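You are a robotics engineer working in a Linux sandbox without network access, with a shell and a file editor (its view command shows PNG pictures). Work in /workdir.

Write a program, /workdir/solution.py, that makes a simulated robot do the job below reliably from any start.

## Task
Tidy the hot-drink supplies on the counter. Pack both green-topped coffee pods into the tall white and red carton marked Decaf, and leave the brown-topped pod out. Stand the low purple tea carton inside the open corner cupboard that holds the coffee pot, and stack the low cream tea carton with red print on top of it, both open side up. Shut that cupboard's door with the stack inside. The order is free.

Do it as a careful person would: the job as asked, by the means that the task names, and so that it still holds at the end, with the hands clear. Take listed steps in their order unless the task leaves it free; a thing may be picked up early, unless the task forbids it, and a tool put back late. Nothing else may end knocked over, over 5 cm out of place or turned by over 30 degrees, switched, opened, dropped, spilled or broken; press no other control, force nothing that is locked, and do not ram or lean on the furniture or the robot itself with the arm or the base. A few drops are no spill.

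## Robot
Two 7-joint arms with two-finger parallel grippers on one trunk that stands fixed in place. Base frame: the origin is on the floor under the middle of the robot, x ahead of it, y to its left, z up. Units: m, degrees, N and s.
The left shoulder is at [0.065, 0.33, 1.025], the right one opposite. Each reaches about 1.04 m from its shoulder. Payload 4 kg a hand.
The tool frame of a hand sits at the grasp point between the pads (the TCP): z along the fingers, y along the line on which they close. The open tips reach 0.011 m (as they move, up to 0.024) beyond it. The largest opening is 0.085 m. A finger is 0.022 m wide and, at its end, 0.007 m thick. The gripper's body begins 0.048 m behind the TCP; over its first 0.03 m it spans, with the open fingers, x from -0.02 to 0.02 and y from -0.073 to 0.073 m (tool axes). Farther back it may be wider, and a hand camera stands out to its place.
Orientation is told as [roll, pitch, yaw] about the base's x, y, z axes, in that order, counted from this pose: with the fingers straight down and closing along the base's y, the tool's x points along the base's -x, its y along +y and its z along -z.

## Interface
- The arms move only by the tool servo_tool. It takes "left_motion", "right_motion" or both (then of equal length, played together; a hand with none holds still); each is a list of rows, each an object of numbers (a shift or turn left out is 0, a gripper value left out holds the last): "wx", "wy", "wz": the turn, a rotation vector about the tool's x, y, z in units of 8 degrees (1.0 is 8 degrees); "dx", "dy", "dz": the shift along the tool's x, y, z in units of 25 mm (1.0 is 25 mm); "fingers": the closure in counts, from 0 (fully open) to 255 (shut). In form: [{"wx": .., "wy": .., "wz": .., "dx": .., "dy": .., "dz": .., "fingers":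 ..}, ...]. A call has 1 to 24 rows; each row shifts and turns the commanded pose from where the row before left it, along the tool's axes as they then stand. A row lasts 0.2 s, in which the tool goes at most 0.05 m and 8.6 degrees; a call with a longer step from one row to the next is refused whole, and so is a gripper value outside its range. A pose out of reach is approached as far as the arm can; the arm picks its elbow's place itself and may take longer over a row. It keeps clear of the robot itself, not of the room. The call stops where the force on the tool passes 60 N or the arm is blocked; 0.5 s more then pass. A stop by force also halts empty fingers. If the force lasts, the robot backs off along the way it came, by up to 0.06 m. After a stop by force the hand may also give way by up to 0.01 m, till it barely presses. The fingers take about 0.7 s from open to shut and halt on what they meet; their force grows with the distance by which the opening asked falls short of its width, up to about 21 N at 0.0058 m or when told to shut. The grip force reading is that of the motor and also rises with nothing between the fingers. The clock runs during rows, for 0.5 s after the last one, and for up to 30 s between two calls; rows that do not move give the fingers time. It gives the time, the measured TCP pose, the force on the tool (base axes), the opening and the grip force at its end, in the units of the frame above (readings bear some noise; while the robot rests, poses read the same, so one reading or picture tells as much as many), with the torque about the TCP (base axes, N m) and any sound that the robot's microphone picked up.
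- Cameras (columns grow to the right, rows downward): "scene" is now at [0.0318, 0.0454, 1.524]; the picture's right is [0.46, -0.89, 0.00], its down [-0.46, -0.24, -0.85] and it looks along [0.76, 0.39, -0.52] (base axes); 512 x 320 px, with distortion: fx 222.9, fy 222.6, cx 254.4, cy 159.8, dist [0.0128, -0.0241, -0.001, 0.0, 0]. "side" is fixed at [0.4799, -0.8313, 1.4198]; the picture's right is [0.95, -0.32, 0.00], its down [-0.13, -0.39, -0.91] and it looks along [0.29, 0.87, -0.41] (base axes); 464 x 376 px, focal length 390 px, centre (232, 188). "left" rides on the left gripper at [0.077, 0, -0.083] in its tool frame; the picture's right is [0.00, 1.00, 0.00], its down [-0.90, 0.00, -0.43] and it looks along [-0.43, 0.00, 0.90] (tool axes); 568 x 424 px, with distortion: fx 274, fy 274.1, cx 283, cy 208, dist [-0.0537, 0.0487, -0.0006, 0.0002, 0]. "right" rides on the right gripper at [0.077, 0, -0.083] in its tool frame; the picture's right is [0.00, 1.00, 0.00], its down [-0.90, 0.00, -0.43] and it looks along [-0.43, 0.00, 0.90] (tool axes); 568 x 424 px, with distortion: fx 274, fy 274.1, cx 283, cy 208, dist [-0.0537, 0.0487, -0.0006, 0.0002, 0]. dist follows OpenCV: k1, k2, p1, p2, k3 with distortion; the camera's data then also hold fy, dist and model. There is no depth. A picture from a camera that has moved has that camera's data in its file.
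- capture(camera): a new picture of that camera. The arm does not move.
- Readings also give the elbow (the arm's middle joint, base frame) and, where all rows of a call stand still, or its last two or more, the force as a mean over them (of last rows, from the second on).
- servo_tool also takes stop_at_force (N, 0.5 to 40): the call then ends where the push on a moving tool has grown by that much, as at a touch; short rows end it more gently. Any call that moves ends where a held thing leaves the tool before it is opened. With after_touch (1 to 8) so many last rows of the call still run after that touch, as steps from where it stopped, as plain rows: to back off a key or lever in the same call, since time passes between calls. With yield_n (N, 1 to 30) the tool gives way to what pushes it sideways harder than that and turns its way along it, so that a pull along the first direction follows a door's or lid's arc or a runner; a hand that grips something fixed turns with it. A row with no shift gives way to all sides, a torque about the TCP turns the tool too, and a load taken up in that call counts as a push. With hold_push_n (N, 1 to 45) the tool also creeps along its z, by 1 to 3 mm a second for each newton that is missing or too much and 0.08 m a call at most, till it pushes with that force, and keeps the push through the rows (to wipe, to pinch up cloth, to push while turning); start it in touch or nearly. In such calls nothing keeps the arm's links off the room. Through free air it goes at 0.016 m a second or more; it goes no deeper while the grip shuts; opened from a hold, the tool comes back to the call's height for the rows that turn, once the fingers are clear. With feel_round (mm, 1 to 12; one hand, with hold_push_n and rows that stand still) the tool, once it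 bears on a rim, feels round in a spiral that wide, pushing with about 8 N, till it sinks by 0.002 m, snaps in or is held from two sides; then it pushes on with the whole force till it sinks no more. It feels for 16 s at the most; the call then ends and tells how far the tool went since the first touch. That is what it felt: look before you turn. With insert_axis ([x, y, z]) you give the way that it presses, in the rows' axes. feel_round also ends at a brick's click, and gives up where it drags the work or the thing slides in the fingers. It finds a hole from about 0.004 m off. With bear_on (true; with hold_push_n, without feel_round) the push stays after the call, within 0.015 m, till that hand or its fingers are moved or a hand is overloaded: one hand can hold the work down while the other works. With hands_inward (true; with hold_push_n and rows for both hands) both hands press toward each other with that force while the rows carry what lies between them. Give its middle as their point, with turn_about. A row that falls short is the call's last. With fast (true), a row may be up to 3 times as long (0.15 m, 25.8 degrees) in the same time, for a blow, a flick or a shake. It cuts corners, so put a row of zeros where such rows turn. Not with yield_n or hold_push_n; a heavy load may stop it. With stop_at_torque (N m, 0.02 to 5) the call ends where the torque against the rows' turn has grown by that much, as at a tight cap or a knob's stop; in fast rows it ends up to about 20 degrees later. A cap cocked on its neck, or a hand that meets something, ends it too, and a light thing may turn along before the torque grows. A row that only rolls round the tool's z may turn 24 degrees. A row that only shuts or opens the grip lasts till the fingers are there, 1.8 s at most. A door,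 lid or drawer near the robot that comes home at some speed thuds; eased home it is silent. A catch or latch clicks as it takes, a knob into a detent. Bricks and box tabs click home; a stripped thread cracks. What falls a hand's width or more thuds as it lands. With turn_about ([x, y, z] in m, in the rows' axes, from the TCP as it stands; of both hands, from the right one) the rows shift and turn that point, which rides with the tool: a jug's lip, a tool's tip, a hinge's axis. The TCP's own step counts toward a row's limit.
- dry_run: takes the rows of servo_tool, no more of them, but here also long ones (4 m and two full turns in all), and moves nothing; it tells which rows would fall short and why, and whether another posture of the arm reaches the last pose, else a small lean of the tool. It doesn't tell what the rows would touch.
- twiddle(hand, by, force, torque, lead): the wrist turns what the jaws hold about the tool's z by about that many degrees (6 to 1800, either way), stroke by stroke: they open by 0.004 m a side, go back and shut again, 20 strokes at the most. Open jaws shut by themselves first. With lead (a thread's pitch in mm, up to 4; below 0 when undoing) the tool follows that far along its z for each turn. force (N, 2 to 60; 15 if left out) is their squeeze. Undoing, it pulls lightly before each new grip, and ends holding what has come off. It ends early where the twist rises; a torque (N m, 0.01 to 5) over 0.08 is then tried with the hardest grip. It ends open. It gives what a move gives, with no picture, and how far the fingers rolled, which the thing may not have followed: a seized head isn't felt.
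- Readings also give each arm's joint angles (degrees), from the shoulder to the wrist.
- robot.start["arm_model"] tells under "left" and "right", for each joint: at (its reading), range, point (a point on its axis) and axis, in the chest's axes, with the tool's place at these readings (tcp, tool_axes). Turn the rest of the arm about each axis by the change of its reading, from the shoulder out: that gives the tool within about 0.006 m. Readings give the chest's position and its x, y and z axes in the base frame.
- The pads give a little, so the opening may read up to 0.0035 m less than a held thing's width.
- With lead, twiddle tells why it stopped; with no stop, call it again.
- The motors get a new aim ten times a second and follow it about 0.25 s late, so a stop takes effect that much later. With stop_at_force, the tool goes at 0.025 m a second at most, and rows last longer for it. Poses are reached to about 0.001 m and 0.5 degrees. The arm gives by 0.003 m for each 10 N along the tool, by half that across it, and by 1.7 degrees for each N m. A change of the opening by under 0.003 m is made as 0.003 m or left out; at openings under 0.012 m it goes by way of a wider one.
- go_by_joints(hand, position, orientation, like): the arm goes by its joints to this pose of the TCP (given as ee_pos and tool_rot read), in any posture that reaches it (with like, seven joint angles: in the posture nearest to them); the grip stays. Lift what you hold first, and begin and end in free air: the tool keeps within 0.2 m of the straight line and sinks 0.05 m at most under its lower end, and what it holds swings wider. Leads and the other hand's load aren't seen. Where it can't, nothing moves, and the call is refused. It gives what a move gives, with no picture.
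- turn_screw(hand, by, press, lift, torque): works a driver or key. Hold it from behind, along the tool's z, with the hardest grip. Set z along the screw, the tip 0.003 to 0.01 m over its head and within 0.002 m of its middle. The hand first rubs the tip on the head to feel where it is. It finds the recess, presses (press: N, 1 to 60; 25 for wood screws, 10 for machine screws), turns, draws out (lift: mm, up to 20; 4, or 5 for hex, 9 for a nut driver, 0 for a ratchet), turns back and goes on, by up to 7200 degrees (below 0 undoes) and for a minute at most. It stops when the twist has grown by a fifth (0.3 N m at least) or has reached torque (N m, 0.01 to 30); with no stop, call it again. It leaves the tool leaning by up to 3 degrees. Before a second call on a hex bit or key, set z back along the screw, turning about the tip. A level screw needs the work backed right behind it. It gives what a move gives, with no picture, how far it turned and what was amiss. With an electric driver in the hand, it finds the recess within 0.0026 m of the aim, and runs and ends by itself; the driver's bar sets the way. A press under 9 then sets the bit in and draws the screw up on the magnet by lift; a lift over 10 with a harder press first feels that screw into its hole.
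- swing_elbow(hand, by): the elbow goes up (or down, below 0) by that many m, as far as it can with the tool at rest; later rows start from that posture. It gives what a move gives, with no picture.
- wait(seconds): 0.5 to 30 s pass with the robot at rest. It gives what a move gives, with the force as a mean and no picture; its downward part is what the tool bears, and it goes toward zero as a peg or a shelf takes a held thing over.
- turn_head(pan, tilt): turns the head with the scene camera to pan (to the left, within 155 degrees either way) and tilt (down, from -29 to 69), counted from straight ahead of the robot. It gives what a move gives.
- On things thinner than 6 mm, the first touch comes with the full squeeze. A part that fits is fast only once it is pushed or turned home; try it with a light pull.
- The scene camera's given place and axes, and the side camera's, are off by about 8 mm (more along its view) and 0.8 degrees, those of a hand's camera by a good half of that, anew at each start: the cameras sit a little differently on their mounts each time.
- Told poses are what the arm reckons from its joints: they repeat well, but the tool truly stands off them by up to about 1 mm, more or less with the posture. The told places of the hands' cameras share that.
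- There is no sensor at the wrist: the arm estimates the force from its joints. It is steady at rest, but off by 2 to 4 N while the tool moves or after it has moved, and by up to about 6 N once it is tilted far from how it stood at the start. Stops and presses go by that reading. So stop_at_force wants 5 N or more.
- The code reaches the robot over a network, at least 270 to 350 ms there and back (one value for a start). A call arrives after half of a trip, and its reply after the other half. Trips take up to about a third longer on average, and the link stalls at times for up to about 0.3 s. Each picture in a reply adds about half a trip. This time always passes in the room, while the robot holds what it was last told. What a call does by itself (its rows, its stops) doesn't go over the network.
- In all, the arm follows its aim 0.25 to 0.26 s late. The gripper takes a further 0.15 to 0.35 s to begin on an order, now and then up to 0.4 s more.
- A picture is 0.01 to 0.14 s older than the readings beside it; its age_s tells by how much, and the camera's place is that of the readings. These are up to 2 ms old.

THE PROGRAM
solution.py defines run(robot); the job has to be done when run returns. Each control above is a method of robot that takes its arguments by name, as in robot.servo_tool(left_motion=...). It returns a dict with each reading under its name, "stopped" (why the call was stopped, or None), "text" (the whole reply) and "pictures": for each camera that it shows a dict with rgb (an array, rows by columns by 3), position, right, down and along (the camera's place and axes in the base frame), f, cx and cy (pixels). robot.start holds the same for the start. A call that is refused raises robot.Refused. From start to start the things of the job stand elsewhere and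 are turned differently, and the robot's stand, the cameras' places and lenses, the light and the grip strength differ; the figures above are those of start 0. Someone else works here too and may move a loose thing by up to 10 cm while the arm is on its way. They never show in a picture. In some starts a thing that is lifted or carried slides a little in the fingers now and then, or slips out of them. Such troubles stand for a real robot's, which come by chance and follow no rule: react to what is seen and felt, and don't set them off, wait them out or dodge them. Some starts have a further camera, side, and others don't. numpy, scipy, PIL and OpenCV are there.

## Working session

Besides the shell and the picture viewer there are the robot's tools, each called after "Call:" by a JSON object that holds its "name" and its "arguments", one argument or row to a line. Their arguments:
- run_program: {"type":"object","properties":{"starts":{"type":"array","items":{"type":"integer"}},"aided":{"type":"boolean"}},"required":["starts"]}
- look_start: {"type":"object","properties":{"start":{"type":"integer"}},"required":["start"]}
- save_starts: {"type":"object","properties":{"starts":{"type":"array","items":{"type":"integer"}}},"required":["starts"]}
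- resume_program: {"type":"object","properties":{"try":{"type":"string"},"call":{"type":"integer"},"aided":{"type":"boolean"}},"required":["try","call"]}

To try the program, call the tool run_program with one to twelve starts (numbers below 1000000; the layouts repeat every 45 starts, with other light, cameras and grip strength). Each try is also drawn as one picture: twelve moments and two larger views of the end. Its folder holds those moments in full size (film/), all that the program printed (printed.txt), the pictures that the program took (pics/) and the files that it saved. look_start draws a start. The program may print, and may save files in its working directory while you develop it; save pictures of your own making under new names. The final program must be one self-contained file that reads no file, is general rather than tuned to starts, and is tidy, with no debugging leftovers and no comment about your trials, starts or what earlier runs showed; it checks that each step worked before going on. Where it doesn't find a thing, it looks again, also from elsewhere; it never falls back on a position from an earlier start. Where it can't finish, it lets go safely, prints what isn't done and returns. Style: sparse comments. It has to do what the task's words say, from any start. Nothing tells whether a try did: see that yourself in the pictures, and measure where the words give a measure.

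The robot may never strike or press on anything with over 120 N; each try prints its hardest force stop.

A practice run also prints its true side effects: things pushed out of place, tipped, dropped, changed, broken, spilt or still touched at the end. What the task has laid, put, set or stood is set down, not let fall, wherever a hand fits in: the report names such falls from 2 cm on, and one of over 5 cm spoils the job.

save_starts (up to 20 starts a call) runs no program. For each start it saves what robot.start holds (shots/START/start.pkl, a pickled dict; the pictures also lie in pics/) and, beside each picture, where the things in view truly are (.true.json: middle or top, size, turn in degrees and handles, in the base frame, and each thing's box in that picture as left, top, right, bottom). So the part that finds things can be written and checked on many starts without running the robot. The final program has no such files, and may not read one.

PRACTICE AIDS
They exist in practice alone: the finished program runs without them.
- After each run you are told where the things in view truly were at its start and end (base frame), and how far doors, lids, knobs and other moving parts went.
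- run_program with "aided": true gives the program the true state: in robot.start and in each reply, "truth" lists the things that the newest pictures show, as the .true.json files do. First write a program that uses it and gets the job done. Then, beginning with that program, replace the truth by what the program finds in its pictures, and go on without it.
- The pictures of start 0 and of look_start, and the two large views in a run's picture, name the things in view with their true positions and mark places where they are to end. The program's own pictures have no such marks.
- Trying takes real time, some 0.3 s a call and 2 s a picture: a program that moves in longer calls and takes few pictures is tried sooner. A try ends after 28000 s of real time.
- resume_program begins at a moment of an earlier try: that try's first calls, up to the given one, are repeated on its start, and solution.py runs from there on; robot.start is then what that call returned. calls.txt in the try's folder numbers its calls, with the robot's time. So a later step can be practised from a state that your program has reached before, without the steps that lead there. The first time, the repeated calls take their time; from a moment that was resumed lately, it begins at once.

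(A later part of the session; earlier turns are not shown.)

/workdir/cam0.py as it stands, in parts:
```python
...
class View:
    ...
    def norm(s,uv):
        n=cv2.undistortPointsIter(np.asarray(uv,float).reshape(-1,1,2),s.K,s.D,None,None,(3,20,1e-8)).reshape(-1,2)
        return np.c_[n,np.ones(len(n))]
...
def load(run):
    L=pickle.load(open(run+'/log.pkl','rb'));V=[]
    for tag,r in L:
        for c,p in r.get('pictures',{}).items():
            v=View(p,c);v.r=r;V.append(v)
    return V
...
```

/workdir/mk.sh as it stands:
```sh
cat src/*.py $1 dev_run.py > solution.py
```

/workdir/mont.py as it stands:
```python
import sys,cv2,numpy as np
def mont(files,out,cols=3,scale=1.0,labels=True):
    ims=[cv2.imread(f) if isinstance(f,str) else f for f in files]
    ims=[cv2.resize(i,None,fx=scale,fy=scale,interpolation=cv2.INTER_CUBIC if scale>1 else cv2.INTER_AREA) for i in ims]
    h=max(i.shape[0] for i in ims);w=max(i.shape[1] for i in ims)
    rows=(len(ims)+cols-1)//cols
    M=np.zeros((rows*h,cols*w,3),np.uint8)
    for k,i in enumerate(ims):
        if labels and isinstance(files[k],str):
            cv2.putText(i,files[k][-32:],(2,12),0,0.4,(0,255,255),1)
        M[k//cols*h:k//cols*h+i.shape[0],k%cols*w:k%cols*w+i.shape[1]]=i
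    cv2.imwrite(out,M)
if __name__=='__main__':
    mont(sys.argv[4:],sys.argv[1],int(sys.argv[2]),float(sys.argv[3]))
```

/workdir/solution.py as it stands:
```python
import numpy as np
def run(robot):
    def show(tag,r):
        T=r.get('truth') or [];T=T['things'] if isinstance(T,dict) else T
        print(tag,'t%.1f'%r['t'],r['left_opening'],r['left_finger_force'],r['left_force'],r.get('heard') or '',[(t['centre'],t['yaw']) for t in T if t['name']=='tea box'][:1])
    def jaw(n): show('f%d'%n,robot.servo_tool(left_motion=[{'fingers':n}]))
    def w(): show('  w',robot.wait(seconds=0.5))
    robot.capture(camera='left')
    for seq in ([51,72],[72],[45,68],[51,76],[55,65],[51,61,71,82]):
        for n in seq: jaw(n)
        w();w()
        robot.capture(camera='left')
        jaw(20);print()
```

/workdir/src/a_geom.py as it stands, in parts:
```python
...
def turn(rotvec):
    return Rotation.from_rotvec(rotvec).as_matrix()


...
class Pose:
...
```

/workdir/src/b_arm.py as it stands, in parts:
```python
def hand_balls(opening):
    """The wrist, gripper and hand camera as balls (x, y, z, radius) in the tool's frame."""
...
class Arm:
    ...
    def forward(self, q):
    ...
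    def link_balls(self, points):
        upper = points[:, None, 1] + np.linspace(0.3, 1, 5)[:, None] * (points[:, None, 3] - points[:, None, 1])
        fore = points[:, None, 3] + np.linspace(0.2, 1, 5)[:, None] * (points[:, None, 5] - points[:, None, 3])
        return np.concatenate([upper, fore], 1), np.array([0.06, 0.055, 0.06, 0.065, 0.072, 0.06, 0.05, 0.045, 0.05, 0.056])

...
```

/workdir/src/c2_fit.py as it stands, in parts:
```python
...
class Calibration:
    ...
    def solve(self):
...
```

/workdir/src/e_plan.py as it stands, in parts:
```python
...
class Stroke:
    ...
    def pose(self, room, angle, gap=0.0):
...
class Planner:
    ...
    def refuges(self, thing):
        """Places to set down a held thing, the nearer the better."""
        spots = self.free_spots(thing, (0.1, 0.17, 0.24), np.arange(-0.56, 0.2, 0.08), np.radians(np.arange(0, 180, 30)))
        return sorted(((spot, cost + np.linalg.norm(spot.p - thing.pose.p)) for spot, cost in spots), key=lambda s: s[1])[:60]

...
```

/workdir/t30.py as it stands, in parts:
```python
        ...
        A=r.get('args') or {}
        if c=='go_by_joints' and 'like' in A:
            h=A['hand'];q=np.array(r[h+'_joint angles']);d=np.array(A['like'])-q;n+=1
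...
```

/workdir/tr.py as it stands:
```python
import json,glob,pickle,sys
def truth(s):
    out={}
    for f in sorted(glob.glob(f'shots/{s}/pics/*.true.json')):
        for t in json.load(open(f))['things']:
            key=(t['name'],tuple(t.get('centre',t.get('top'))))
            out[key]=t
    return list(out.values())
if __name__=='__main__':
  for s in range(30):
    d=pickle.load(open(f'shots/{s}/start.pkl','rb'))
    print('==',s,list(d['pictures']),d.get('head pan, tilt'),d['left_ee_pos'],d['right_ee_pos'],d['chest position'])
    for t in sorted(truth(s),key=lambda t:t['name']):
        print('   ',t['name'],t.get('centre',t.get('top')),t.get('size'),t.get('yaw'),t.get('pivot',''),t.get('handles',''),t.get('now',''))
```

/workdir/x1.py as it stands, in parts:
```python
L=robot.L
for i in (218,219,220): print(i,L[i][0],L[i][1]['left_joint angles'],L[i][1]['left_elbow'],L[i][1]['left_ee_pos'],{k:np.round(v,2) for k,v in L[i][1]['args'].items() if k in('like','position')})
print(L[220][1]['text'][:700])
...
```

```bash
cd /workdir; sh mk.sh; cat > t31.py <<'E'
import pickle,glob,gc
from solution import *
rows=[];ROOMS={}
for f in sorted(glob.glob('runs/019*/log.pkl')+glob.glob('runs/02*/log.pkl')+glob.glob('runs/018*/log.pkl')):
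    try: L=pickle.load(open(f,'rb'));S=pickle.load(open(f.replace('log','start'),'rb'))
    except Exception as e: continue
    arms={h:Arm(S,h) for h in HANDS}
    for i,(c,r) in enumerate(L):
        A=r.get('args') or {}
        if c=='go_by_joints' and 'like' in A and 'held thing' not in (r['stopped'] or ''):
            h=A['hand'];q=np.array(r[h+'_joint angles']);like=np.array(A['like']);arm=arms[h]
            def fold(q):
                p,R,pts,_=arm.forward(np.radians(q));links,_=arm.link_balls(pts);tool=p[:,None]+hand_balls(0)[:,:3]@R.transpose(0,2,1)
                a=np.linalg.norm(tool[:,2:8,None]-links[:,None,:4],axis=-1).min()
                return a,np.linalg.norm(tool[0]-arm.shoulder,axis=1).min(),np.linalg.norm(p[0]-arm.shoulder),np.hypot(tool[0,:,0]+.02,tool[0,:,1]).min()
            rows.append((fold(like),abs(like-q).max(),f[5:-8],i,h,np.round(like),fold(q)))
    del L;gc.collect()
for r in sorted(rows,key=lambda r:r[0][0])[:60]: print(np.round(r[0],3),'dq%3.0f'%r[1],*r[2:6],np.round(r[6],3))
E
python t31.py
```

```text
[0.154 0.175 0.19  0.392] dq  0 019_start0 228 left [ 33. -47.  10. 128.  28.  80. -32.] [0.153 0.174 0.19  0.391]
[0.157 0.164 0.174 0.421] dq 32 019_start8 190 left [  7. -85.  19. 128.  21.  77. -44.] [0.165 0.164 0.175 0.421]
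[0.162 0.182 0.221 0.503] dq  2 019_start0 229 left [ 20. -67.  31. 128.  38.  90. -12.] [0.165 0.182 0.221 0.503]
[0.172 0.204 0.212 0.271] dq  3 018_start24 8 right [  14.  -29.  -26.  121.   36.  100. -104.] [0.174 0.204 0.212 0.272]
[0.176 0.139 0.153 0.236] dq  1 019_start26 358 left [ 18. -34. -22. 112.  13.  99.  49.] [0.176 0.139 0.153 0.235]
[0.181 0.152 0.174 0.247] dq  1 019_start8 189 left [ 20. -69.  -6. 128.  -9.  70. -32.] [0.181 0.152 0.174 0.248]
[0.185 0.216 0.258 0.474] dq  2 019_start8 191 left [ 29. -77.  14. 129.  44.  80. -27.] [0.188 0.217 0.259 0.474]
[0.188 0.192 0.216 0.4  ] dq  1 019_start5 1008 left [  0. -70.  13. 128.  21.  67.  -1.] [0.189 0.193 0.217 0.401]
[0.199 0.196 0.219 0.399] dq  0 020_start10 151 left [  2. -58.  18. 126.   2.  64.  19.] [0.199 0.196 0.219 0.399]
[0.204 0.171 0.203 0.453] dq  0 020_start10 152 left [-10. -81.  37. 125.  29.  83.  49.] [0.204 0.172 0.203 0.454]
[0.212 0.184 0.209 0.446] dq 27 019_start26 350 left [  19.  -81.   12.  122.   29.   85. -123.] [0.224 0.184 0.209 0.446]
[0.213 0.166 0.212 0.308] dq 42 019_start40 246 left [ 34. -84. -13. 128.  27.  71.  49.] [0.159 0.166 0.212 0.308]
[0.218 0.233 0.282 0.517] dq  1 019_start5 1009 left [ 20. -74.  32. 128.  39.  66. -18.] [0.219 0.232 0.282 0.516]
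[0.223 0.155 0.198 0.227] dq  3 019_start26 349 left [   6.  -49.  -29.  128.    5.   64. -106.] [0.223 0.155 0.198 0.227]
[0.223 0.2   0.258 0.448] dq  0 020_start3 151 left [ 24. -77.  18. 129.  42.  76.  69.] [0.223 0.201 0.258 0.448]
[0.223 0.214 0.239 0.365] dq  0 020_start3 150 left [ 11. -70.  -3. 116.  34.  93.  44.] [0.224 0.214 0.239 0.364]
[0.234 0.26  0.289 0.43 ] dq  2 018_start24 142 right [ -1. -29.   5. 117.  35.  78. -67.] [0.235 0.26  0.289 0.43 ]
[0.235 0.258 0.272 0.311] dq  0 020_start3 149 left [  4. -42.  -9.  98.  20.  96.  16.] [0.235 0.258 0.271 0.311]
[0.236 0.298 0.31  0.326] dq 17 020_start11 220 left [ 24. -58. -17.  99.  35.  99. -11.] [0.211 0.292 0.305 0.307]
[0.236 0.201 0.259 0.446] dq  1 019_start26 360 left [  3. -68.  31. 130.  28.  59.  93.] [0.236 0.201 0.259 0.446]
[0.236 0.248 0.32  0.404] dq  2 019_start0 227 left [ 31. -31.  11. 128.  50.  67. -60.] [0.238 0.248 0.32  0.404]
[0.241 0.229 0.311 0.389] dq 30 019_start26 359 left [-28. -87.  24. 128.  54.  79.  67.] [0.261 0.23  0.311 0.39 ]
[0.249 0.268 0.329 0.53 ] dq  2 019_start5 1010 left [ 25. -69.  34. 127.  48.  62. -16.] [0.251 0.268 0.329 0.53 ]
[0.25  0.249 0.346 0.436] dq 49 019_start40 247 left [ 16. -83.   3. 128.  63.  84.  55.] [0.284 0.25  0.346 0.437]
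[0.251 0.263 0.298 0.499] dq  1 020_start10 150 left [ 26. -42.  38. 120.  11.  59.  17.] [0.251 0.262 0.298 0.5  ]
[0.267 0.277 0.32  0.377] dq  0 019_start26 357 left [ 14. -19.  -6. 119.  30.  62.  16.] [0.267 0.277 0.32  0.377]
[0.27  0.286 0.32  0.355] dq  2 019_start5 1007 left [ 28. -53.   5. 114.   9.  61. -34.] [0.27  0.286 0.32  0.355]
[0.276 0.358 0.372 0.397] dq  2 020_start11 151 left [ 33. -23.  12.  80.  13.  98. -16.] [0.276 0.357 0.371 0.398]
[0.276 0.358 0.372 0.397] dq  3 020_start6 11 left [ 33. -23.  12.  80.  13.  98. -16.] [0.277 0.358 0.372 0.397]
[0.276 0.358 0.372 0.397] dq  1 019_start26 30 left [ 33. -23.  12.  80.  13.  98. -16.] [0.277 0.359 0.372 0.395]
[0.276 0.358 0.372 0.397] dq  2 019_start26 162 left [ 33. -23.  12.  80.  13.  98. -16.] [0.277 0.358 0.372 0.396]
[0.276 0.358 0.372 0.397] dq  2 020_start4 23 left [ 33. -23.  12.  80.  13.  98. -16.] [0.277 0.358 0.372 0.397]
[0.276 0.358 0.372 0.397] dq  3 020_start2 111 left [ 33. -23.  12.  80.  13.  98. -16.] [0.277 0.358 0.372 0.397]
[0.276 0.358 0.372 0.397] dq  2 020_start2 193 left [ 33. -23.  12.  80.  13.  98. -16.] [0.277 0.358 0.372 0.396]
[0.276 0.358 0.372 0.397] dq  2 019_start5 52 left [ 33. -23.  12.  80.  13.  98. -16.] [0.277 0.358 0.372 0.395]
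[0.276 0.358 0.372 0.397] dq  2 019_start5 180 left [ 33. -23.  12.  80.  13.  98. -16.] [0.277 0.357 0.371 0.395]
[0.276 0.358 0.372 0.397] dq  2 019_start5 294 left [ 33. -23.  12.  80.  13.  98. -16.] [0.277 0.358 0.372 0.395]
[0.276 0.358 0.372 0.397] dq  2 019_start5 481 left [ 33. -23.  12.  80.  13.  98. -16.] [0.276 0.357 0.371 0.396]
[0.276 0.358 0.372 0.397] dq  2 019_start5 519 left [ 33. -23.  12.  80.  13.  98. -16.] [0.277 0.359 0.372 0.397]
[0.276 0.358 0.372 0.397] dq  1 019_start5 630 left [ 33. -23.  12.  80.  13.  98. -16.] [0.277 0.359 0.372 0.397]
[0.276 0.358 0.372 0.397] dq  2 019_start5 771 left [ 33. -23.  12.  80.  13.  98. -16.] [0.277 0.358 0.372 0.396]
[0.276 0.358 0.372 0.397] dq  2 019_start5 806 left [ 33. -23.  12.  80.  13.  98. -16.] [0.277 0.358 0.372 0.395]
[0.276 0.358 0.372 0.397] dq  2 019_start5 838 left [ 33. -23.  12.  80.  13.  98. -16.] [0.277 0.357 0.371 0.395]
[0.276 0.358 0.372 0.397] dq  3 019_start5 993 left [ 33. -23.  12.  80.  13.  98. -16.] [0.277 0.358 0.372 0.397]
[0.276 0.305 0.364 0.573] dq  1 019_start0 230 left [ 27. -70.  40. 123.  51.  62. -10.] [0.277 0.305 0.365 0.572]
[0.28  0.358 0.372 0.397] dq  0 019_start8 24 left [  3. -21.   1.  80.   1.  96.  -1.] [0.28  0.357 0.371 0.397]
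[0.28  0.358 0.372 0.397] dq  0 020_start3 12 left [  3. -21.   1.  80.   1.  96.  -1.] [0.28  0.358 0.372 0.395]
[0.28  0.358 0.372 0.397] dq  0 020_start3 25 left [  3. -21.   1.  80.   1.  96.  -1.] [0.28  0.358 0.372 0.397]
[0.28  0.358 0.372 0.397] dq  0 020_start3 147 left [  3. -21.   1.  80.   1.  96.  -1.] [0.28  0.358 0.372 0.395]
[0.281 0.358 0.372 0.397] dq  1 019_start14 135 left [ -3. -21.  -1.  80.  -1.  96.   1.] [0.28  0.358 0.371 0.396]
[0.281 0.358 0.372 0.397] dq  0 019_start14 165 left [ -3. -21.  -1.  80.  -1.  96.   1.] [0.28  0.358 0.372 0.397]
[0.281 0.358 0.372 0.397] dq  0 019_start14 204 left [ -3. -21.  -1.  80.  -1.  96.   1.] [0.28  0.358 0.372 0.396]
[0.281 0.358 0.372 0.397] dq  0 019_start14 278 left [ -3. -21.  -1.  80.  -1.  96.   1.] [0.28  0.358 0.372 0.397]
[0.281 0.358 0.372 0.397] dq  1 019_start14 354 left [ -3. -21.  -1.  80.  -1.  96.   1.] [0.281 0.358 0.372 0.397]
[0.281 0.358 0.372 0.397] dq  1 019_start14 430 left [ -3. -21.  -1.  80.  -1.  96.   1.] [0.28  0.358 0.372 0.396]
[0.281 0.358 0.372 0.397] dq  0 019_start14 755 left [ -3. -21.  -1.  80.  -1.  96.   1.] [0.28  0.357 0.371 0.397]
[0.281 0.358 0.372 0.397] dq  0 019_start14 793 left [ -3. -21.  -1.  80.  -1.  96.   1.] [0.28  0.358 0.372 0.397]
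[0.281 0.358 0.372 0.397] dq  0 019_start14 899 left [ -3. -21.  -1.  80.  -1.  96.   1.] [0.281 0.358 0.372 0.396]
[0.281 0.358 0.372 0.397] dq  0 019_start14 971 left [ -3. -21.  -1.  80.  -1.  96.   1.] [0.281 0.358 0.372 0.396]
[0.281 0.358 0.372 0.397] dq  0 019_start14 1181 left [ -3. -21.  -1.  80.  -1.  96.   1.] [0.281 0.358 0.372 0.396]
```

```bash
cd /workdir; cat > t32.py <<'E'
import pickle,glob,gc
from solution import *
np.set_printoptions(precision=3,suppress=True,linewidth=200)
rows=[]
for f in sorted(glob.glob('runs/020*/log.pkl')+glob.glob('runs/019_start[048]*/log.pkl')):
    try: L=pickle.load(open(f,'rb'));S=pickle.load(open(f.replace('log','start'),'rb'))
    except Exception as e: continue
    arms={h:Arm(S,h) for h in HANDS};last=dict(S)
    for i,(c,r) in enumerate(L):
        A=r.get('args') or {}
        for h in HANDS:
            m=A.get(h+'_motion')
            if m and 'dx' in m[0] and not r['stopped'] and len(m)>3:
                arm=arms[h];q=np.radians(last[h+'_joint angles']);q0=q.copy();P=arm.pose(q)
                for row in m:
                    P=P*Pose(0.025*np.array([row['dx'],row['dy'],row['dz']]),turn(np.radians(8*np.array([row['wx'],row['wy'],row['wz']]))))
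                    q=arm.solve(P.p,P.R,q,3)[0][0]
                qa=np.radians(r[h+'_joint angles']);e=np.linalg.norm(arm.forward(q)[2][0,3]-arm.forward(qa)[2][0,3])
                rows.append((e,f[5:-8],i,h,len(m),np.degrees(q0).round(),np.degrees(q).round(),np.degrees(qa).round()))
        last.update({k:v for k,v in r.items() if 'joint' in k})
    del L;gc.collect()
E=np.array([r[0] for r in rows]);print(len(E),np.percentile(E,[50,90,97,99,100]))
for r in sorted(rows,key=lambda r:-r[0])[:22]: print('%.3f'%r[0],*r[1:])
print('lean back')
for r in rows:
    if r[7][1]<-55 and r[4]>5: print('%.3f'%r[0],*r[1:])
E
python t32.py
```

```text
844 [0.002 0.005 0.01  0.017 0.047]
0.047 020_start3 109 left 24 [ 10.  27.  -3. 108. -91.  23. 114.] [  55.   18.   60.  119. -124.  -23.   86.] [  40.   14.   39.  119. -113.  -30.   76.]
0.025 019_start8 108 left 24 [  39.   16.   40.  119.   68.   28. -105.] [ -0.  43.  23.  73. 110. -76. -73.] [ -5.  42.  13.  72. 116. -72. -75.]
0.025 020_start3 125 left 15 [ 21. -11.  16. 125. -43.  25.  60.] [ -1.  27. -30. 125.   8. -42.   9.] [ -7.  29. -38. 125.   5. -42.  15.]
0.024 019_start40 202 left 12 [   1.   24.  -20.  121.  146.   26. -148.] [  -1.   32.  -23.  124.  153.   37. -154.] [  -6.   34.  -30.  124.  150.   40. -148.]
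0.020 020_start10 128 left 14 [  21.   22.   22.  130. -136.   57.  153.] [  99.   15.   52.  104. -155.  -23.  133.] [  90.   13.   40.  104. -145.  -25.  124.]
0.020 019_start0 191 left 11 [  18.   23.   23.  108.   89.   22. -116.] [   1.   13.   27.  115.  133.    5. -142.] [ -10.   13.   13.  114.  119.    9. -127.]
0.019 019_start0 193 left 7 [ -10.   13.   13.  114.  119.    9. -127.] [  10.   22.   21.  102.   68.   40. -103.] [  16.   23.   30.  102.   64.   37. -101.]
0.019 020_start6 140 right 24 [ 14.  20. -12. 134.  -3. -49.   6.] [  6. -17.  16.  83.   0.  85.  14.] [ -3. -16.  12.  83.  -3.  85.  18.]
0.017 020_start3 137 right 16 [  89.  -52.   25.   98. -124.  -43.  164.] [  69.  -34.   28.   79. -146. -108.  155.] [  73.  -35.   27.   79. -144. -110.  152.]
0.017 019_start40 251 left 24 [-21. -22.  -0. 132.  17.  19.  69.] [-45.  19. -58. 103.  76.  50.   1.] [-48.  21. -64. 103.  79.  53.  -0.]
0.016 020_start14 186 right 10 [  15.   19.  -21.  129.  124.   59. -148.] [  31.  -21.   34.  129.  167.  -22. -149.] [  26.  -20.   31.  129.  158.  -22. -140.]
0.016 020_start14 188 right 10 [  26.  -20.   31.  129.  158.  -22. -140.] [  27.  -11.   12.  112.  159.  -21. -153.] [  16.  -10.    3.  111.  151.  -22. -146.]
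0.015 019_start0 134 right 21 [ 69.  15.  33. 129.   4. -27. -11.] [ 44.  58.  -4.  45. 102. -23. -93.] [ 46.  58.   4.  45.  97. -26. -94.]
0.015 019_start8 13 right 12 [  2.   8. -18. 110.  80.  27. -92.] [-24. -12.   5. 126. 126. -41. -99.] [ -15.  -13.   13.  126.  127.  -38. -101.]
0.014 020_start3 134 right 13 [  42.    6.   27.  112. -104.  -21.   90.] [  66.  -42.   50.  127. -132.  -36.  158.] [  67.  -44.   50.  127. -129.  -38.  155.]
0.014 020_start3 98 left 19 [ 27.  20.  18. 128. -76. -45.  34.] [ 15.  20.   8. 112. -86.  29. 108.] [ 10.  20.   0. 112. -85.  26. 108.]
0.014 020_start14 8 left 19 [ -18.   -4.  -25.  105.  126.  -32. -118.] [ 31.  21. -42.  95.  69.  48. -82.] [ 35.  20. -36.  95.  67.  46. -82.]
0.014 020_start4 146 left 12 [-28.  -8. -13. 123. -59.  41.  83.] [   2.   23.  -14.  127. -154.   45.  172.] [   6.   23.   -8.  128. -152.   47.  168.]
0.013 019_start40 130 right 16 [  -4.  -10.   -1.  124.  142.  -22. -133.] [ 29.  22.  11. 128.  10. -46.  -9.] [ 33.  23.  17. 128.  13. -47. -13.]
0.012 020_start10 139 right 24 [ 36.  19.  15. 135.   6. -49.  -8.] [  9. -16.  19.  84.   1.  81.  12.] [  3. -16.  16.  84.  -1.  81.  14.]
0.011 020_start14 86 left 16 [ -2.  24. -18. 128.  25. -45.  -5.] [ 72.  17.  14.  95.  44.  33. -65.] [ 66.  17.   7.  96.  48.  34. -68.]
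0.011 020_start3 136 right 24 [  67.  -44.   50.  127. -129.  -38.  155.] [  87.  -51.   25.   99. -126.  -41.  165.] [  89.  -52.   25.   98. -124.  -43.  164.]
lean back
0.008 020_start11 226 left 24 [  5. -21.   3.  80.   2.  96.  -2.] [  2. -69.  16. 120.  31.  77.  -4.] [  1. -69.  17. 120.  30.  77.  -2.]
0.003 020_start11 227 left 8 [  1. -69.  17. 120.  30.  77.  -2.] [ 15. -72.  34. 125.  39.  65.  -3.] [ 15. -72.  34. 126.  39.  65.  -3.]
0.002 020_start14 199 left 22 [ 25. -22.  10.  80.  10.  97. -12.] [ 26. -78.  26. 125.  47.  76. -16.] [ 26. -77.  26. 125.  47.  76. -15.]
0.001 020_start2 196 left 12 [  5. -54.  27. 128.  34.  76. -48.] [ 28. -70.  32. 128.  50.  65. -19.] [ 28. -70.  32. 128.  50.  65. -19.]
0.005 020_start3 27 right 24 [  80.  -38.   25.   79. -140. -114.  146.] [119. -62.  80. 110. -86. -47. 136.] [119. -62.  80. 110. -86. -47. 136.]
0.002 020_start3 32 right 11 [128. -67.  86. 108. -78. -44. 135.] [128. -73.  91. 111. -67. -43. 129.] [128. -73.  90. 111. -69. -42. 130.]
0.004 020_start3 39 right 16 [128. -68.  87. 109. -76. -43. 133.] [138. -56.  88.  79. -80. -68. 121.] [138. -56.  87.  79. -80. -68. 121.]
0.001 020_start3 41 right 10 [138. -56.  87.  79. -80. -68. 121.] [150. -64.  92.  52. -79. -64. 137.] [150. -64.  92.  52. -78. -64. 137.]
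0.001 020_start3 44 right 12 [151. -64.  92.  51. -78. -64. 137.] [149. -66.  94.  58. -75. -61. 131.] [148. -66.  94.  58. -75. -62. 132.]
0.001 020_start3 48 right 6 [148. -62.  91.  56. -79. -66. 135.] [138. -56.  87.  79. -79. -69. 120.] [138. -56.  88.  79. -79. -69. 119.]
0.002 020_start3 64 right 10 [142. -55.  89.  65. -92. -75. 134.] [160. -63.  93.  28. -89. -73. 156.] [160. -64.  92.  28. -88. -73. 157.]
0.001 020_start3 67 right 12 [160. -64.  92.  28. -88. -73. 157.] [156. -66.  93.  39. -87. -70. 149.] [156. -66.  93.  39. -86. -70. 149.]
0.004 020_start3 71 right 7 [157. -61.  92.  34. -90. -74. 153.] [143. -55.  89.  65. -92. -75. 134.] [143. -56.  88.  65. -91. -75. 134.]
0.006 020_start4 168 left 24 [ 13. -21.   5.  80.   5.  97.  -6.] [ 19. -74.  30. 126.  47.  71. -13.] [ 19. -74.  30. 127.  46.  70. -13.]
0.001 020_start6 150 left 24 [ 30. -22.  11.  80.  12.  98. -15.] [ 24. -78.  30. 118.  45.  82. -10.] [ 24. -78.  31. 118.  45.  82.  -9.]
```

```bash
cd /workdir; ls runs/020_start1/pics | head -60 | tr '\n' ' '; python - <<'E'
import glob,cv2,numpy as np
fs=sorted(glob.glob('runs/020_start1/pics/*_left.png'));print(fs)
sel=[f for f in fs if 36<=int(f.split('/')[-1][:3])<=45]
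ims=[cv2.imread(f) for f in sel[-4:]]
cv2.imwrite('v/m.png',np.vstack([np.hstack(ims[:2]),np.hstack(ims[2:4])]))
E
```

```text
000_left.json 000_left.png 000_right.json 000_right.png 000_scene.json 000_scene.png 000_side.json 000_side.png 007_left.json 007_left.png 010_left.json 010_left.png 016_right.json 016_right.png 018_right.json 018_right.png 021_right.json 021_right.png 023_right.json 023_right.png 026_right.json 026_right.png 031_left.json 031_left.png 033_left.json 033_left.png 039_left.json 039_left.png 042_left.json 042_left.png 044_left.json 044_left.png 051_left.json 051_left.png 054_left.json 054_left.png 056_left.json 056_left.png 060_left.json 060_left.png 075_left.json 075_left.png 077_left.json 077_left.png 080_left.json 080_left.png 082_left.json 082_left.png 087_right.json 087_right.png 090_right.json 090_right.png 092_right.json 092_right.png 096_left.json 096_left.png 098_left.json 098_left.png 101_left.json 101_left.png ['runs/020_start1/pics/000_left.png', 'runs/020_start1/pics/007_left.png', 'runs/020_start1/pics/010_left.png', 'runs/020_start1/pics/031_left.png', 'runs/020_start1/pics/033_left.png', 'runs/020_start1/pics/039_left.png', 'runs/020_start1/pics/042_left.png', 'runs/020_start1/pics/044_left.png', 'runs/020_start1/pics/051_left.png', 'runs/020_start1/pics/054_left.png', 'runs/020_start1/pics/056_left.png', 'runs/020_start1/pics/060_left.png', 'runs/020_start1/pics/075_left.png', 'runs/020_start1/pics/077_left.png', 'runs/020_start1/pics/080_left.png', 'runs/020_start1/pics/082_left.png', 'runs/020_start1/pics/096_left.png', 'runs/020_start1/pics/098_left.png', 'runs/020_start1/pics/101_left.png']Traceback (most recent call last):
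  File "<stdin>", line 5, in <module>
    return _nx.concatenate(arrs, 0, dtype=dtype, casting=casting)
           ~~~~~~~~~~~~~~~^^^^^^^^^^^^^^^^^^^^^^^^^^^^^^^^^^^^^^^
ValueError: all the input array dimensions except for the concatenation axis must match exactly, but along dimension 1, the array at index 0 has size 1136 and the array at index 1 has size 568
```

```bash
cd /workdir; python - <<'E'
import cv2,numpy as np
ims=[cv2.imread('runs/020_start1/pics/%03d_left.png'%i) for i in (51,54,56,60)]
cv2.imwrite('v/m.png',np.vstack([np.hstack(ims[:2]),np.hstack(ims[2:4])]))
E
```

```text
(no output)
```

View /workdir/v/m.png

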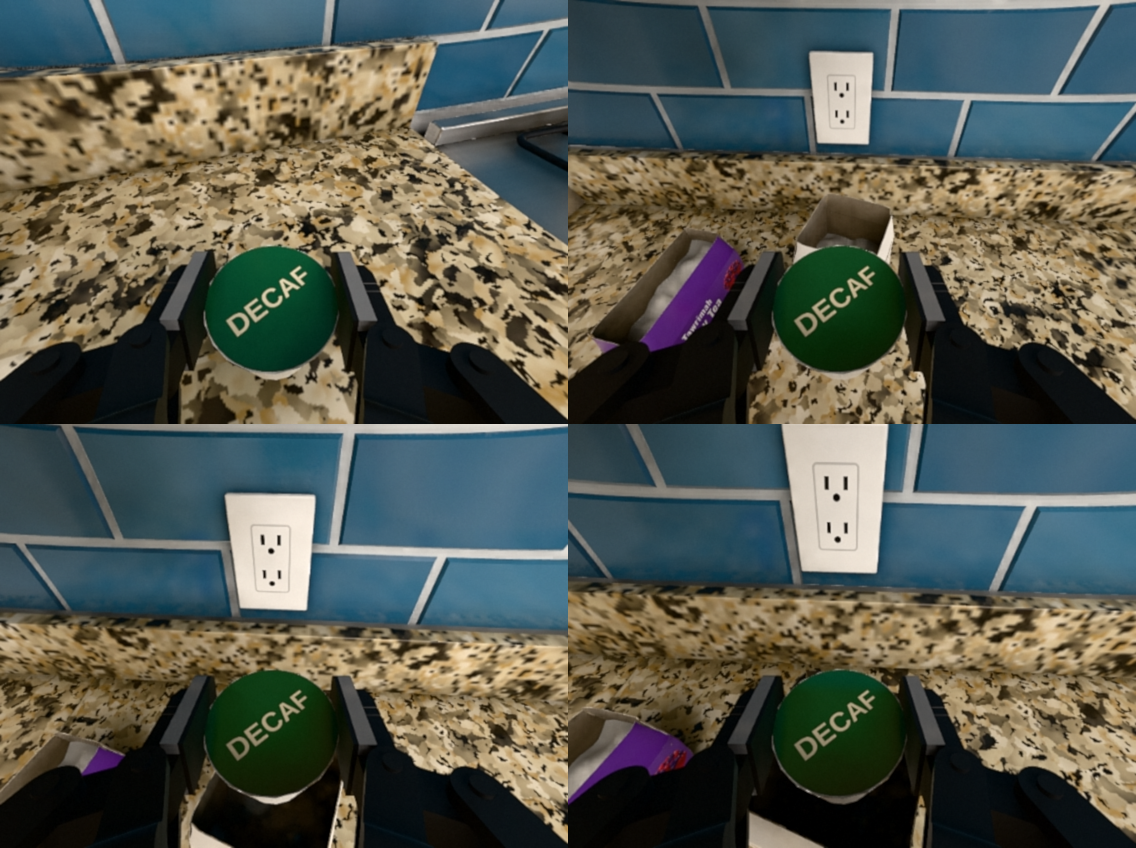

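```bash
cd /workdir; cat off.py | head -40; cat t27.py; cat src/c2_fit.py; cat runs/020_start26/pics/101_left.json | head -c 900; ls runs/020_start26/pics/*.png | xargs -n1 basename | tr '\n' ' '
```

```text
import pickle,sys,time,glob,os
os.environ['OMP_NUM_THREADS']=os.environ['OPENBLAS_NUM_THREADS']='1'
for f in sorted(glob.glob('src/[a-d]*.py')): exec(open(f).read())
from tr import truth
from mont import mont
np.set_printoptions(precision=3,suppress=True,linewidth=200)
def tlist(r):
    T=r.get('truth') or []
    return T['things'] if isinstance(T,dict) else T
def world(T):
    g=[t for t in T if t['name']=='appliance garage'][0]
    yaw=np.radians(g['yaw']+90);c=np.array(g['top'])-0.19*heading(yaw)
    return Room(Pose.flat(c[0],c[1],yaw))
def mkviews(st,r,mounts):
    arms={h:Arm(st,h) for h in HANDS}
    balls=np.vstack([arms[h].balls(np.radians(r[h+'_joint angles']),r[h+'_opening']) for h in HANDS])
    return [View(c,p,mounts.setdefault(c,np.zeros(6)),balls) for c,p in r.get('pictures',{}).items()]
def getstart(run):
    if os.path.exists(run+'/start.pkl'): return pickle.load(open(run+'/start.pkl','rb'))
    return pickle.load(open('shots/%s/start.pkl'%run.split('start')[-1],'rb'))
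def runviews(run,st,M):
    r0=dict(st);V=[]
    for i,(t,r) in enumerate(pickle.load(open(run+'/log.pkl','rb'))):
        r0.update(r)
        if r.get('pictures'):
            for v in mkviews(st,r0,M): v.r=dict(r0);v.i=i;v.T=tlist(r);V.append(v)
    return V
def bgr(a): return np.uint8(np.clip(a[...,::-1],0,255)).copy()
def draw(im,v,wire,pose,col=(0,255,255),k=1):
    f=wire.facing(pose.inv()(v.pose.p))
    for p in v.project(pose(wire.points[f])): cv2.circle(im,tuple(np.int32(((p+.5)*k-.5)*16)),8,col,-1,cv2.LINE_AA,4)
def prep(run,n=8):
    st=getstart(run);C=Calibration()
    V0=mkviews(st,st,C.mounts);V=runviews(run,st,C.mounts)
    R=world(truth(int(run.split('start')[-1])))
    C.add([v for v in V0 if v.camera in HANDS]+V[:n],R)
    return st,R,V0,V
def tpose(t): return Pose(t['centre'],turn(UP*np.radians(t['yaw'])))
# first stock with present code on logged views
from off import *
for run in sys.argv[1:]:
    st=getstart(run);C=Calibration();V0=mkviews(st,st,C.mounts);L=pickle.load(open(run+'/log.pkl','rb'))[:46];r0=dict(st);V=[]
    for c,r in L:
        r0.update(r)
        if c=='capture': V+=mkviews(st,r0,C.mounts)
    T=truth(int(run.split('start')[-1]));R=world(T);V=V[:9];C.add([v for v in V0 if v.camera in HANDS]+V,R)
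    s=Scene(None);s.room=R;s.finder=Finder(R);t=time.time();s.take_stock(V,2);o=''
    for th in s.things:
        tt=min([t for t in T if 'centre' in t],key=lambda t:np.linalg.norm(th.pose.p-t['centre']));Vs=s.finder.unobstructed(th,V,s.besides(th));e=s.finder.evidence(th,Vs)
        o+=' | %s e%.0f m%.1f c%.2f n%d'%(th.kind,1000*np.linalg.norm(th.pose.p-tt['centre']),s.finder.merit(th,Vs,False),e[2],len(Vs))
    print(run[8:],'%.0fs'%(time.time()-t),o,flush=True)


class Wire:
    """Straight edges as rows of points. An edge given with its two faces' normals shows only when they let it."""

    def __init__(self, edges, spacing):
        rows = []
        for a, b, *faces in edges:
            a, b = np.array(a, float), np.array(b, float)
            n = max(1, round(np.linalg.norm(b - a) / spacing))
            first, second, crease = faces or (UP, -UP, True)
            rows += [np.r_[a + (b - a) * (k + 0.5) / n, (b - a) / n, first, second, crease] for k in range(n)]
        self.points, self.steps, self.first, self.second, crease = np.split(np.array(rows), [3, 6, 9, 12], 1)
        self.crease = crease[:, 0] > 0

    def facing(self, eyes):
        first, second = (eyes @ normal.T > (self.points * normal).sum(1) for normal in (self.first, self.second))
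        return np.where(self.crease, first | second, first != second)

    def match(self, views, p, R, sigma):
        """For a batch of poses and each view: the length of the edges that lie on the picture's, and of those in sight."""
        out = np.zeros((2, len(views), len(p)))
        Rt = R.transpose(0, 2, 1)
        points, steps = np.float32(p[:, None] + self.points @ Rt), np.float32(self.steps @ Rt)
        for k, view in enumerate(views):
            towards = view.pose.p - p
            pose, point = np.nonzero(self.facing((Rt @ towards[..., None])[..., 0]))
            pixels = view.project(points[pose, point])
            field = view.at(view.edges(sigma * max(1, 0.3 / np.linalg.norm(towards.mean(0)))), pixels)
            shown = field[:, 2] > 0.5
            pose, point, field = pose[shown], point[shown], field[shown]
            u, v = (view.project(points[pose, point] + steps[pose, point]) - pixels[shown]).T
            length = np.hypot(u, v) + 1e-6
            weight = np.minimum(length, 8)
            along = (field[:, 0] * (v * v - u * u) - field[:, 1] * 2 * u * v) / length ** 2
            out[:, k] = np.bincount(pose, weight * along, len(p)), np.bincount(pose, weight, len(p))
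        return out

    def scores(self, views, p, R, sigma):
        found, shown = self.match(views, p, R, sigma).sum(1)
        return found / (0.7 * shown + 0.3 * shown.max() + 40)

    def score(self, views, pose):
        return self.scores(views, pose.p[None], pose.R[None], 0.6)[0]

    def fit(self, views, pose, freedom, sigmas=(3, 1.5, 0.6), count=120, trust=0.0):
        """Searches round the pose along the rows of freedom (shift and turn, in its own axes); trust favours staying."""
        random, freedom = np.random.default_rng(0), np.array(freedom, float)
        spread, gone = np.eye(len(freedom)), 0
        for sigma in np.repeat(sigmas, 3):
            tries = random.normal(size=(count, len(freedom))) @ spread.T
            tries[0] = 0
            moves = tries @ freedom
            scores = self.scores(views, pose(moves[:, :3]), pose.R @ turn(moves[:, 3:]), sigma)
            scores *= 1 - trust + trust / (1 + 2 * ((gone + tries) ** 2).sum(1))
            best = tries[np.argsort(-scores)[:max(6, count // 12)]]
            centre = np.average(best, 0, 0.7 ** np.arange(len(best)))
            spread = np.linalg.cholesky((best - centre).T @ (best - centre) / len(best) + 0.2 * spread @ spread.T)
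            move, gone = centre @ freedom, gone + centre
            pose = pose * Pose(move[:3], turn(move[3:]))
        return pose, self.score(views, pose)


def sliding(pose, shift, angle):
    """The freedom of a thing that stays on its support."""
    rows = np.diag([shift, shift, 0, 0, 0, angle])[[0, 1, 5]]
    return np.c_[rows[:, :3] @ pose.R, rows[:, 3:] @ pose.R]


class Shape(Wire):
    """A body lofted through rings of corners, from its base to its top, with sample points on its walls and top."""

    def __init__(self, rings, angular):
        normals = [np.cross(np.roll(low, -1, 0) - low, high - low) for low, high in zip(rings, rings[1:])]
        normals = [np.tile(-UP, (len(rings[0]), 1)), *normals, np.tile(UP, (len(rings[0]), 1))]
        edges, walls = [], []
        for i, k in itertools.product(range(len(rings)), range(len(rings[0]))):
            edges.append((rings[i][k - 1], rings[i][k], normals[i][k - 1], normals[i + 1][k - 1], i in (0, len(rings) - 1)))
            if i:
                edges.append((rings[i - 1][k], rings[i][k], normals[i][k], normals[i][k - 1], angular))
                for u, v in itertools.product(np.linspace(0.1, 0.9, 6) if angular else [0.5], (0.2, 0.5, 0.8)):
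                    low, high = ((1 - u) * ring[k - 1] + u * ring[k] for ring in rings[i - 1:i + 1])
                    walls.append([*(low + v * (high - low)), *normals[i][k - 1] / np.linalg.norm(normals[i][k - 1])])
        super().__init__(edges, 0.007)
        self.walls = np.array(walls)
        self.top = np.array([[*(corner * (part, part, 1)), *UP] for corner in rings[-1] for part in (0.3, 0.6, 0.85)])


def carton_shape(*rings):
    return Shape([np.array([(x, y, z), (-x, y, z), (-x, -y, z), (x, -y, z)]) / 1000 for x, y, z in rings], True)


def pod_shape():
    circle = np.array([heading(angle) for angle in np.radians(np.arange(0, 360, 12))])
    return Shape([radius * circle + z * UP for radius, z in ((0.017, -0.02), (LID_RADIUS, 0.02))], False)


SHAPES = dict(purple=carton_shape((68, 28, -39), (67.5, 30, 7), (63.5, 23.2, 40)),
              cream=carton_shape((68.5, 30, -39), (67.5, 31.5, 8), (62.7, 25, 41)),
              decaf=carton_shape((36.7, 36.7, -75), (38, 38, 26), (31.5, 31.5, 76)),
              green=pod_shape(), brown=pod_shape())


def room_wire():
    worktop, door = Pose.flat(*WORKTOP), Room(Pose.flat(0, 0, 0)).door()
    right, left = OPENING_Y
    edges = [((-0.003, y, SHELF_Z), (-0.003, y, OPENING_TOP)) for y in (left, right, right - 0.018, right - 0.025)]
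    edges += [((-0.002, right, z), (-0.002, left, z)) for z in (COUNTER_Z, SHELF_Z, OPENING_TOP)]
    outline = np.c_[WORKTOP_OUTLINE, np.full(len(WORKTOP_OUTLINE), COUNTER_Z)]
    edges += [worktop(outline[[i, j]]) for i, j in ((0, 1), (1, 2), (-1, 0), (-3, -2))]
    edges += [worktop([(0.62, y, 0.988) for y in (-0.73, 0.18)]), worktop([(0.305, y, 1.314) for y in (-0.34, 0.17)]),
              door([(x, DOOR_FACES[1], DOOR_Z[0]) for x in (0, DOOR_WIDTH)])]
    return Wire(edges, 0.025)


def door_wire():
    """The lower and free edges of the door's outer face, and its grooves."""
    corners = [(x, DOOR_FACES[0], z) for x, z in ((0, DOOR_Z[0]), (DOOR_WIDTH, DOOR_Z[0]), (DOOR_WIDTH, DOOR_Z[1]))]
    grooves = [[(x, DOOR_FACES[0], z) for x in (0.03, 0.345)] for z in 0.924 + 0.0199 * np.arange(14)]
    return Wire([corners[:2], corners[1:], *grooves], 0.015)


def guess_cupboard(views):
    """Likely poses of the cupboard, from matching the worktop's outline to where the pictures show granite."""
    grid = Grid(Pose.flat(0, 0, 0), (-0.5, 1.5), (-1.3, 1.3), 0.004)
    best, looks = np.zeros((2, *grid.shape), np.float32)
    for view in views:
        strength, shown = speckle(*view.plan(grid, COUNTER_Z), 4)
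        if shown.sum() > 500:
            best = np.maximum(best, shown * strength / np.percentile(strength[shown], 92))
            looks += shown
    evidence = np.clip((best - 0.72) * 5, -1, 1) * (looks > 0)
    evidence = cv2.resize(evidence, None, fx=0.5, fy=0.5, interpolation=cv2.INTER_AREA)
    coarse = Grid(grid.frame, (-0.5, 1.5), (-1.3, 1.3), 0.008)
    stencil = Grid(grid.frame, (-1.2, 1.2), (-1.2, 1.2), 0.008)
    padded = cv2.copyMakeBorder(evidence, *[stencil.shape[0] // 2] * 4, cv2.BORDER_CONSTANT)
    outline = np.c_[WORKTOP_OUTLINE, np.zeros(len(WORKTOP_OUTLINE))]
    beside = np.array([(0.55, -0.733, 0), *outline[:4], (-0.95, -1.0, 0), (0.55, -1.0, 0)])
    shelf = np.array([*outline[6:8], (0.6, 0.45, 0), (0.3, 0.8, 0)])
    found = []
    for yaw in np.radians(np.arange(-120, 121, 1.5)):
        frame = Pose.flat(0, 0, yaw)
        top = stencil.fill(frame(outline))
        bare = stencil.fill(frame(beside)) | stencil.fill(frame(shelf))
        near_top, near_bare = (cv2.dilate(np.uint8(mask), np.ones((31, 31))) > 0 for mask in (top, bare))
        weights = np.float32(top * np.where(near_bare, 1, 0.2) - 1.0 * (bare & near_top & ~top))
        scores = cv2.matchTemplate(padded, weights, cv2.TM_CCORR)[:coarse.shape[0], :coarse.shape[1]]
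        places = coarse.points(0)
        stand = -places @ frame.R
        scores[(stand[..., 0] > -0.15) | (stand[..., 1] > 0.1)] = -np.inf
        cell = np.unravel_index(scores.argmax(), scores.shape)
        found.append((scores[cell], *places[cell][:2], yaw))
    best = found.index(max(found))
    return [Pose.flat(*found[k][1:]) * Pose.flat(*WORKTOP).inv() for k in range(best - 6, best + 7, 3) if 0 <= k < len(found)]


def fit_cupboard(views, guesses, reach):
    wire = room_wire()
    fits = [wire.fit(views, guess, sliding(guess, reach * part, 2 * reach * part), sigmas, 300) for guess in guesses
            for part, sigmas in ((1, (6, 3, 1.5, 0.6)), (1, (3, 1.5, 0.6)), (0.4, (1.5, 0.6)))]
    return max(fits, key=lambda fit: fit[1])


class Calibration:
    """Finds how the cameras sit on their mounts, from granite specks that several pictures share."""

    def __init__(self):
        self.mounts, self.views, self.specks, self.pairs = {}, [], [], []

    def mount(self, camera):
        return self.mounts.setdefault(camera, np.zeros(6))

    def add(self, views, room):
        for view in views:
            self.pair_up(view, room)
        self.views += views
        self.solve()

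    def pair_up(self, view, room):
        grid = Grid(room.worktop, (-0.3, 0.6), (-0.73, 0.5), 0.0018)
        image, shown = view.plan(grid, COUNTER_Z)
        shown &= grid.fill(room.worktop(np.c_[WORKTOP_OUTLINE, np.zeros(len(WORKTOP_OUTLINE))]))
        keys, traits = cv2.SIFT_create(1500).detectAndCompute(np.uint8(image.mean(2)), np.uint8(shown))
        if len(keys) < 30:
            return
        spots = grid.points(COUNTER_Z, [key.pt[::-1] for key in keys])
        sights = view.sights(view.project(spots))
        for other, other_spots, other_sights, other_traits in self.specks:
            pairs = np.array([(a.queryIdx, a.trainIdx) for a, b in cv2.BFMatcher().knnMatch(traits, other_traits, k=2)
                              if a.distance < 0.75 * b.distance], int).reshape(-1, 2)
            pairs = pairs[np.linalg.norm(spots[pairs[:, 0]] - other_spots[pairs[:, 1]], axis=1) < 0.04]
            if len(pairs) >= 12:
                pairs = pairs[::len(pairs) // 50 + 1]
                self.pairs.append(((view, sights[pairs[:, 0]]), (other, other_sights[pairs[:, 1]])))
        self.specks.append((view, spots, sights, traits))

    def solve(self):
        def misses(values):
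            for mount, part in zip(self.mounts.values(), values.reshape(-1, 6)):
                mount[:] = part
            poses = {view: view.pose for view in self.views}
            out = [values / np.tile(np.repeat([0.006, 0.012], 3), len(self.mounts))]
            for pair in self.pairs:
                rays = [(poses[view].p, sights @ poses[view].R.T) for view, sights in pair]
                first, second = (eye + ray * (COUNTER_Z - eye[2]) / ray[:, 2:] for eye, ray in rays)
                out.append((first - second)[:, :2].ravel() / 0.0012)
            return np.concatenate(out)
        start = np.concatenate(list(self.mounts.values()))
        misses(least_squares(misses, start, loss="soft_l1", x_scale=0.01, max_nfev=25).x)


class Granite:
    """Tells where a picture shows the bare worktop: there its specks agree with those in other pictures."""

    def __init__(self, room):
        self.grid = Grid(room.worktop, (-0.45, 0.6), (-0.75, 0.6), 0.003)
        self.fine = Grid(room.worktop, (-0.45075, 0.6), (-0.75075, 0.6), 0.0015)
        self.grains = []

    def grain(self, view):
        """The picture's specks on the worktop, and the slant under which it sees them."""
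        image, shown = view.plan(self.fine, COUNTER_Z)
        grey, weight = (cv2.resize(np.float32(layer), self.grid.shape[::-1], interpolation=cv2.INTER_AREA)
                        for layer in (np.log(image.mean(2) + 20) * shown, shown))
        sharp, soft = (blur(grey, sigma) / (blur(weight, sigma) + 1e-3) for sigma in (0.8, 2.5))
        specks, sights = (sharp - soft) * (weight > 0.9), view.pose.p - self.grid.points(COUNTER_Z)
        return specks / (np.sqrt(blur(specks ** 2, 2)) + 0.02), np.complex64(sights[..., :2] @ (1, 1j) / sights[..., 2])

    def learn(self, views):
        self.grains = self.grains[:16] + [self.grain(view) for view in views]

    def bare(self, view, points):
        """Whether bare worktop shows in the picture where the points lie."""
        if view.agreement is None:
            own, slant = self.grain(view)
            view.agreement = np.zeros(self.grid.shape, np.float32)
            for other, other_slant in self.grains:
                power = (blur(own ** 2 * (other != 0), 3) + 0.1) * (blur(other ** 2 * (own != 0), 3) + 0.1)
                alike = blur(own * other, 3) / np.sqrt(power) * (abs(slant - other_slant) > 0.3)
                view.agreement = np.maximum(view.agreement, alike)
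        eye = view.pose.p
        behind = eye + (points - eye) * (eye[2] - COUNTER_Z) / np.maximum(eye[2] - points[..., 2:], 1e-3)
        return view.at(view.agreement, self.grid.cells(behind)[..., ::-1]) > 0.65
000_left.png 000_right.png 000_scene.png 000_side.png 007_left.png 010_left.png 016_right.png 018_right.png 021_right.png 023_right.png 026_right.png 030_left.png 033_left.png 039_left.png 042_left.png 044_left.png 051_left.png 060_left.png 062_left.png 067_right.png 070_right.png 072_right.png 075_right.png 077_right.png 081_left.png 083_left.png 086_left.png 088_left.png 094_right.png 098_left.png 100_left.png 103_left.png 105_left.png 110_left.png 112_left.png 114_left.png 120_left.png 129_left.png 131_left.png 134_left.png 139_left.png 142_left.png 144_left.png 146_left.png 150_left.png 158_left.png 161_left.png 168_left.png cat: runs/020_start26/pics/101_left.json: No such file or directory
```

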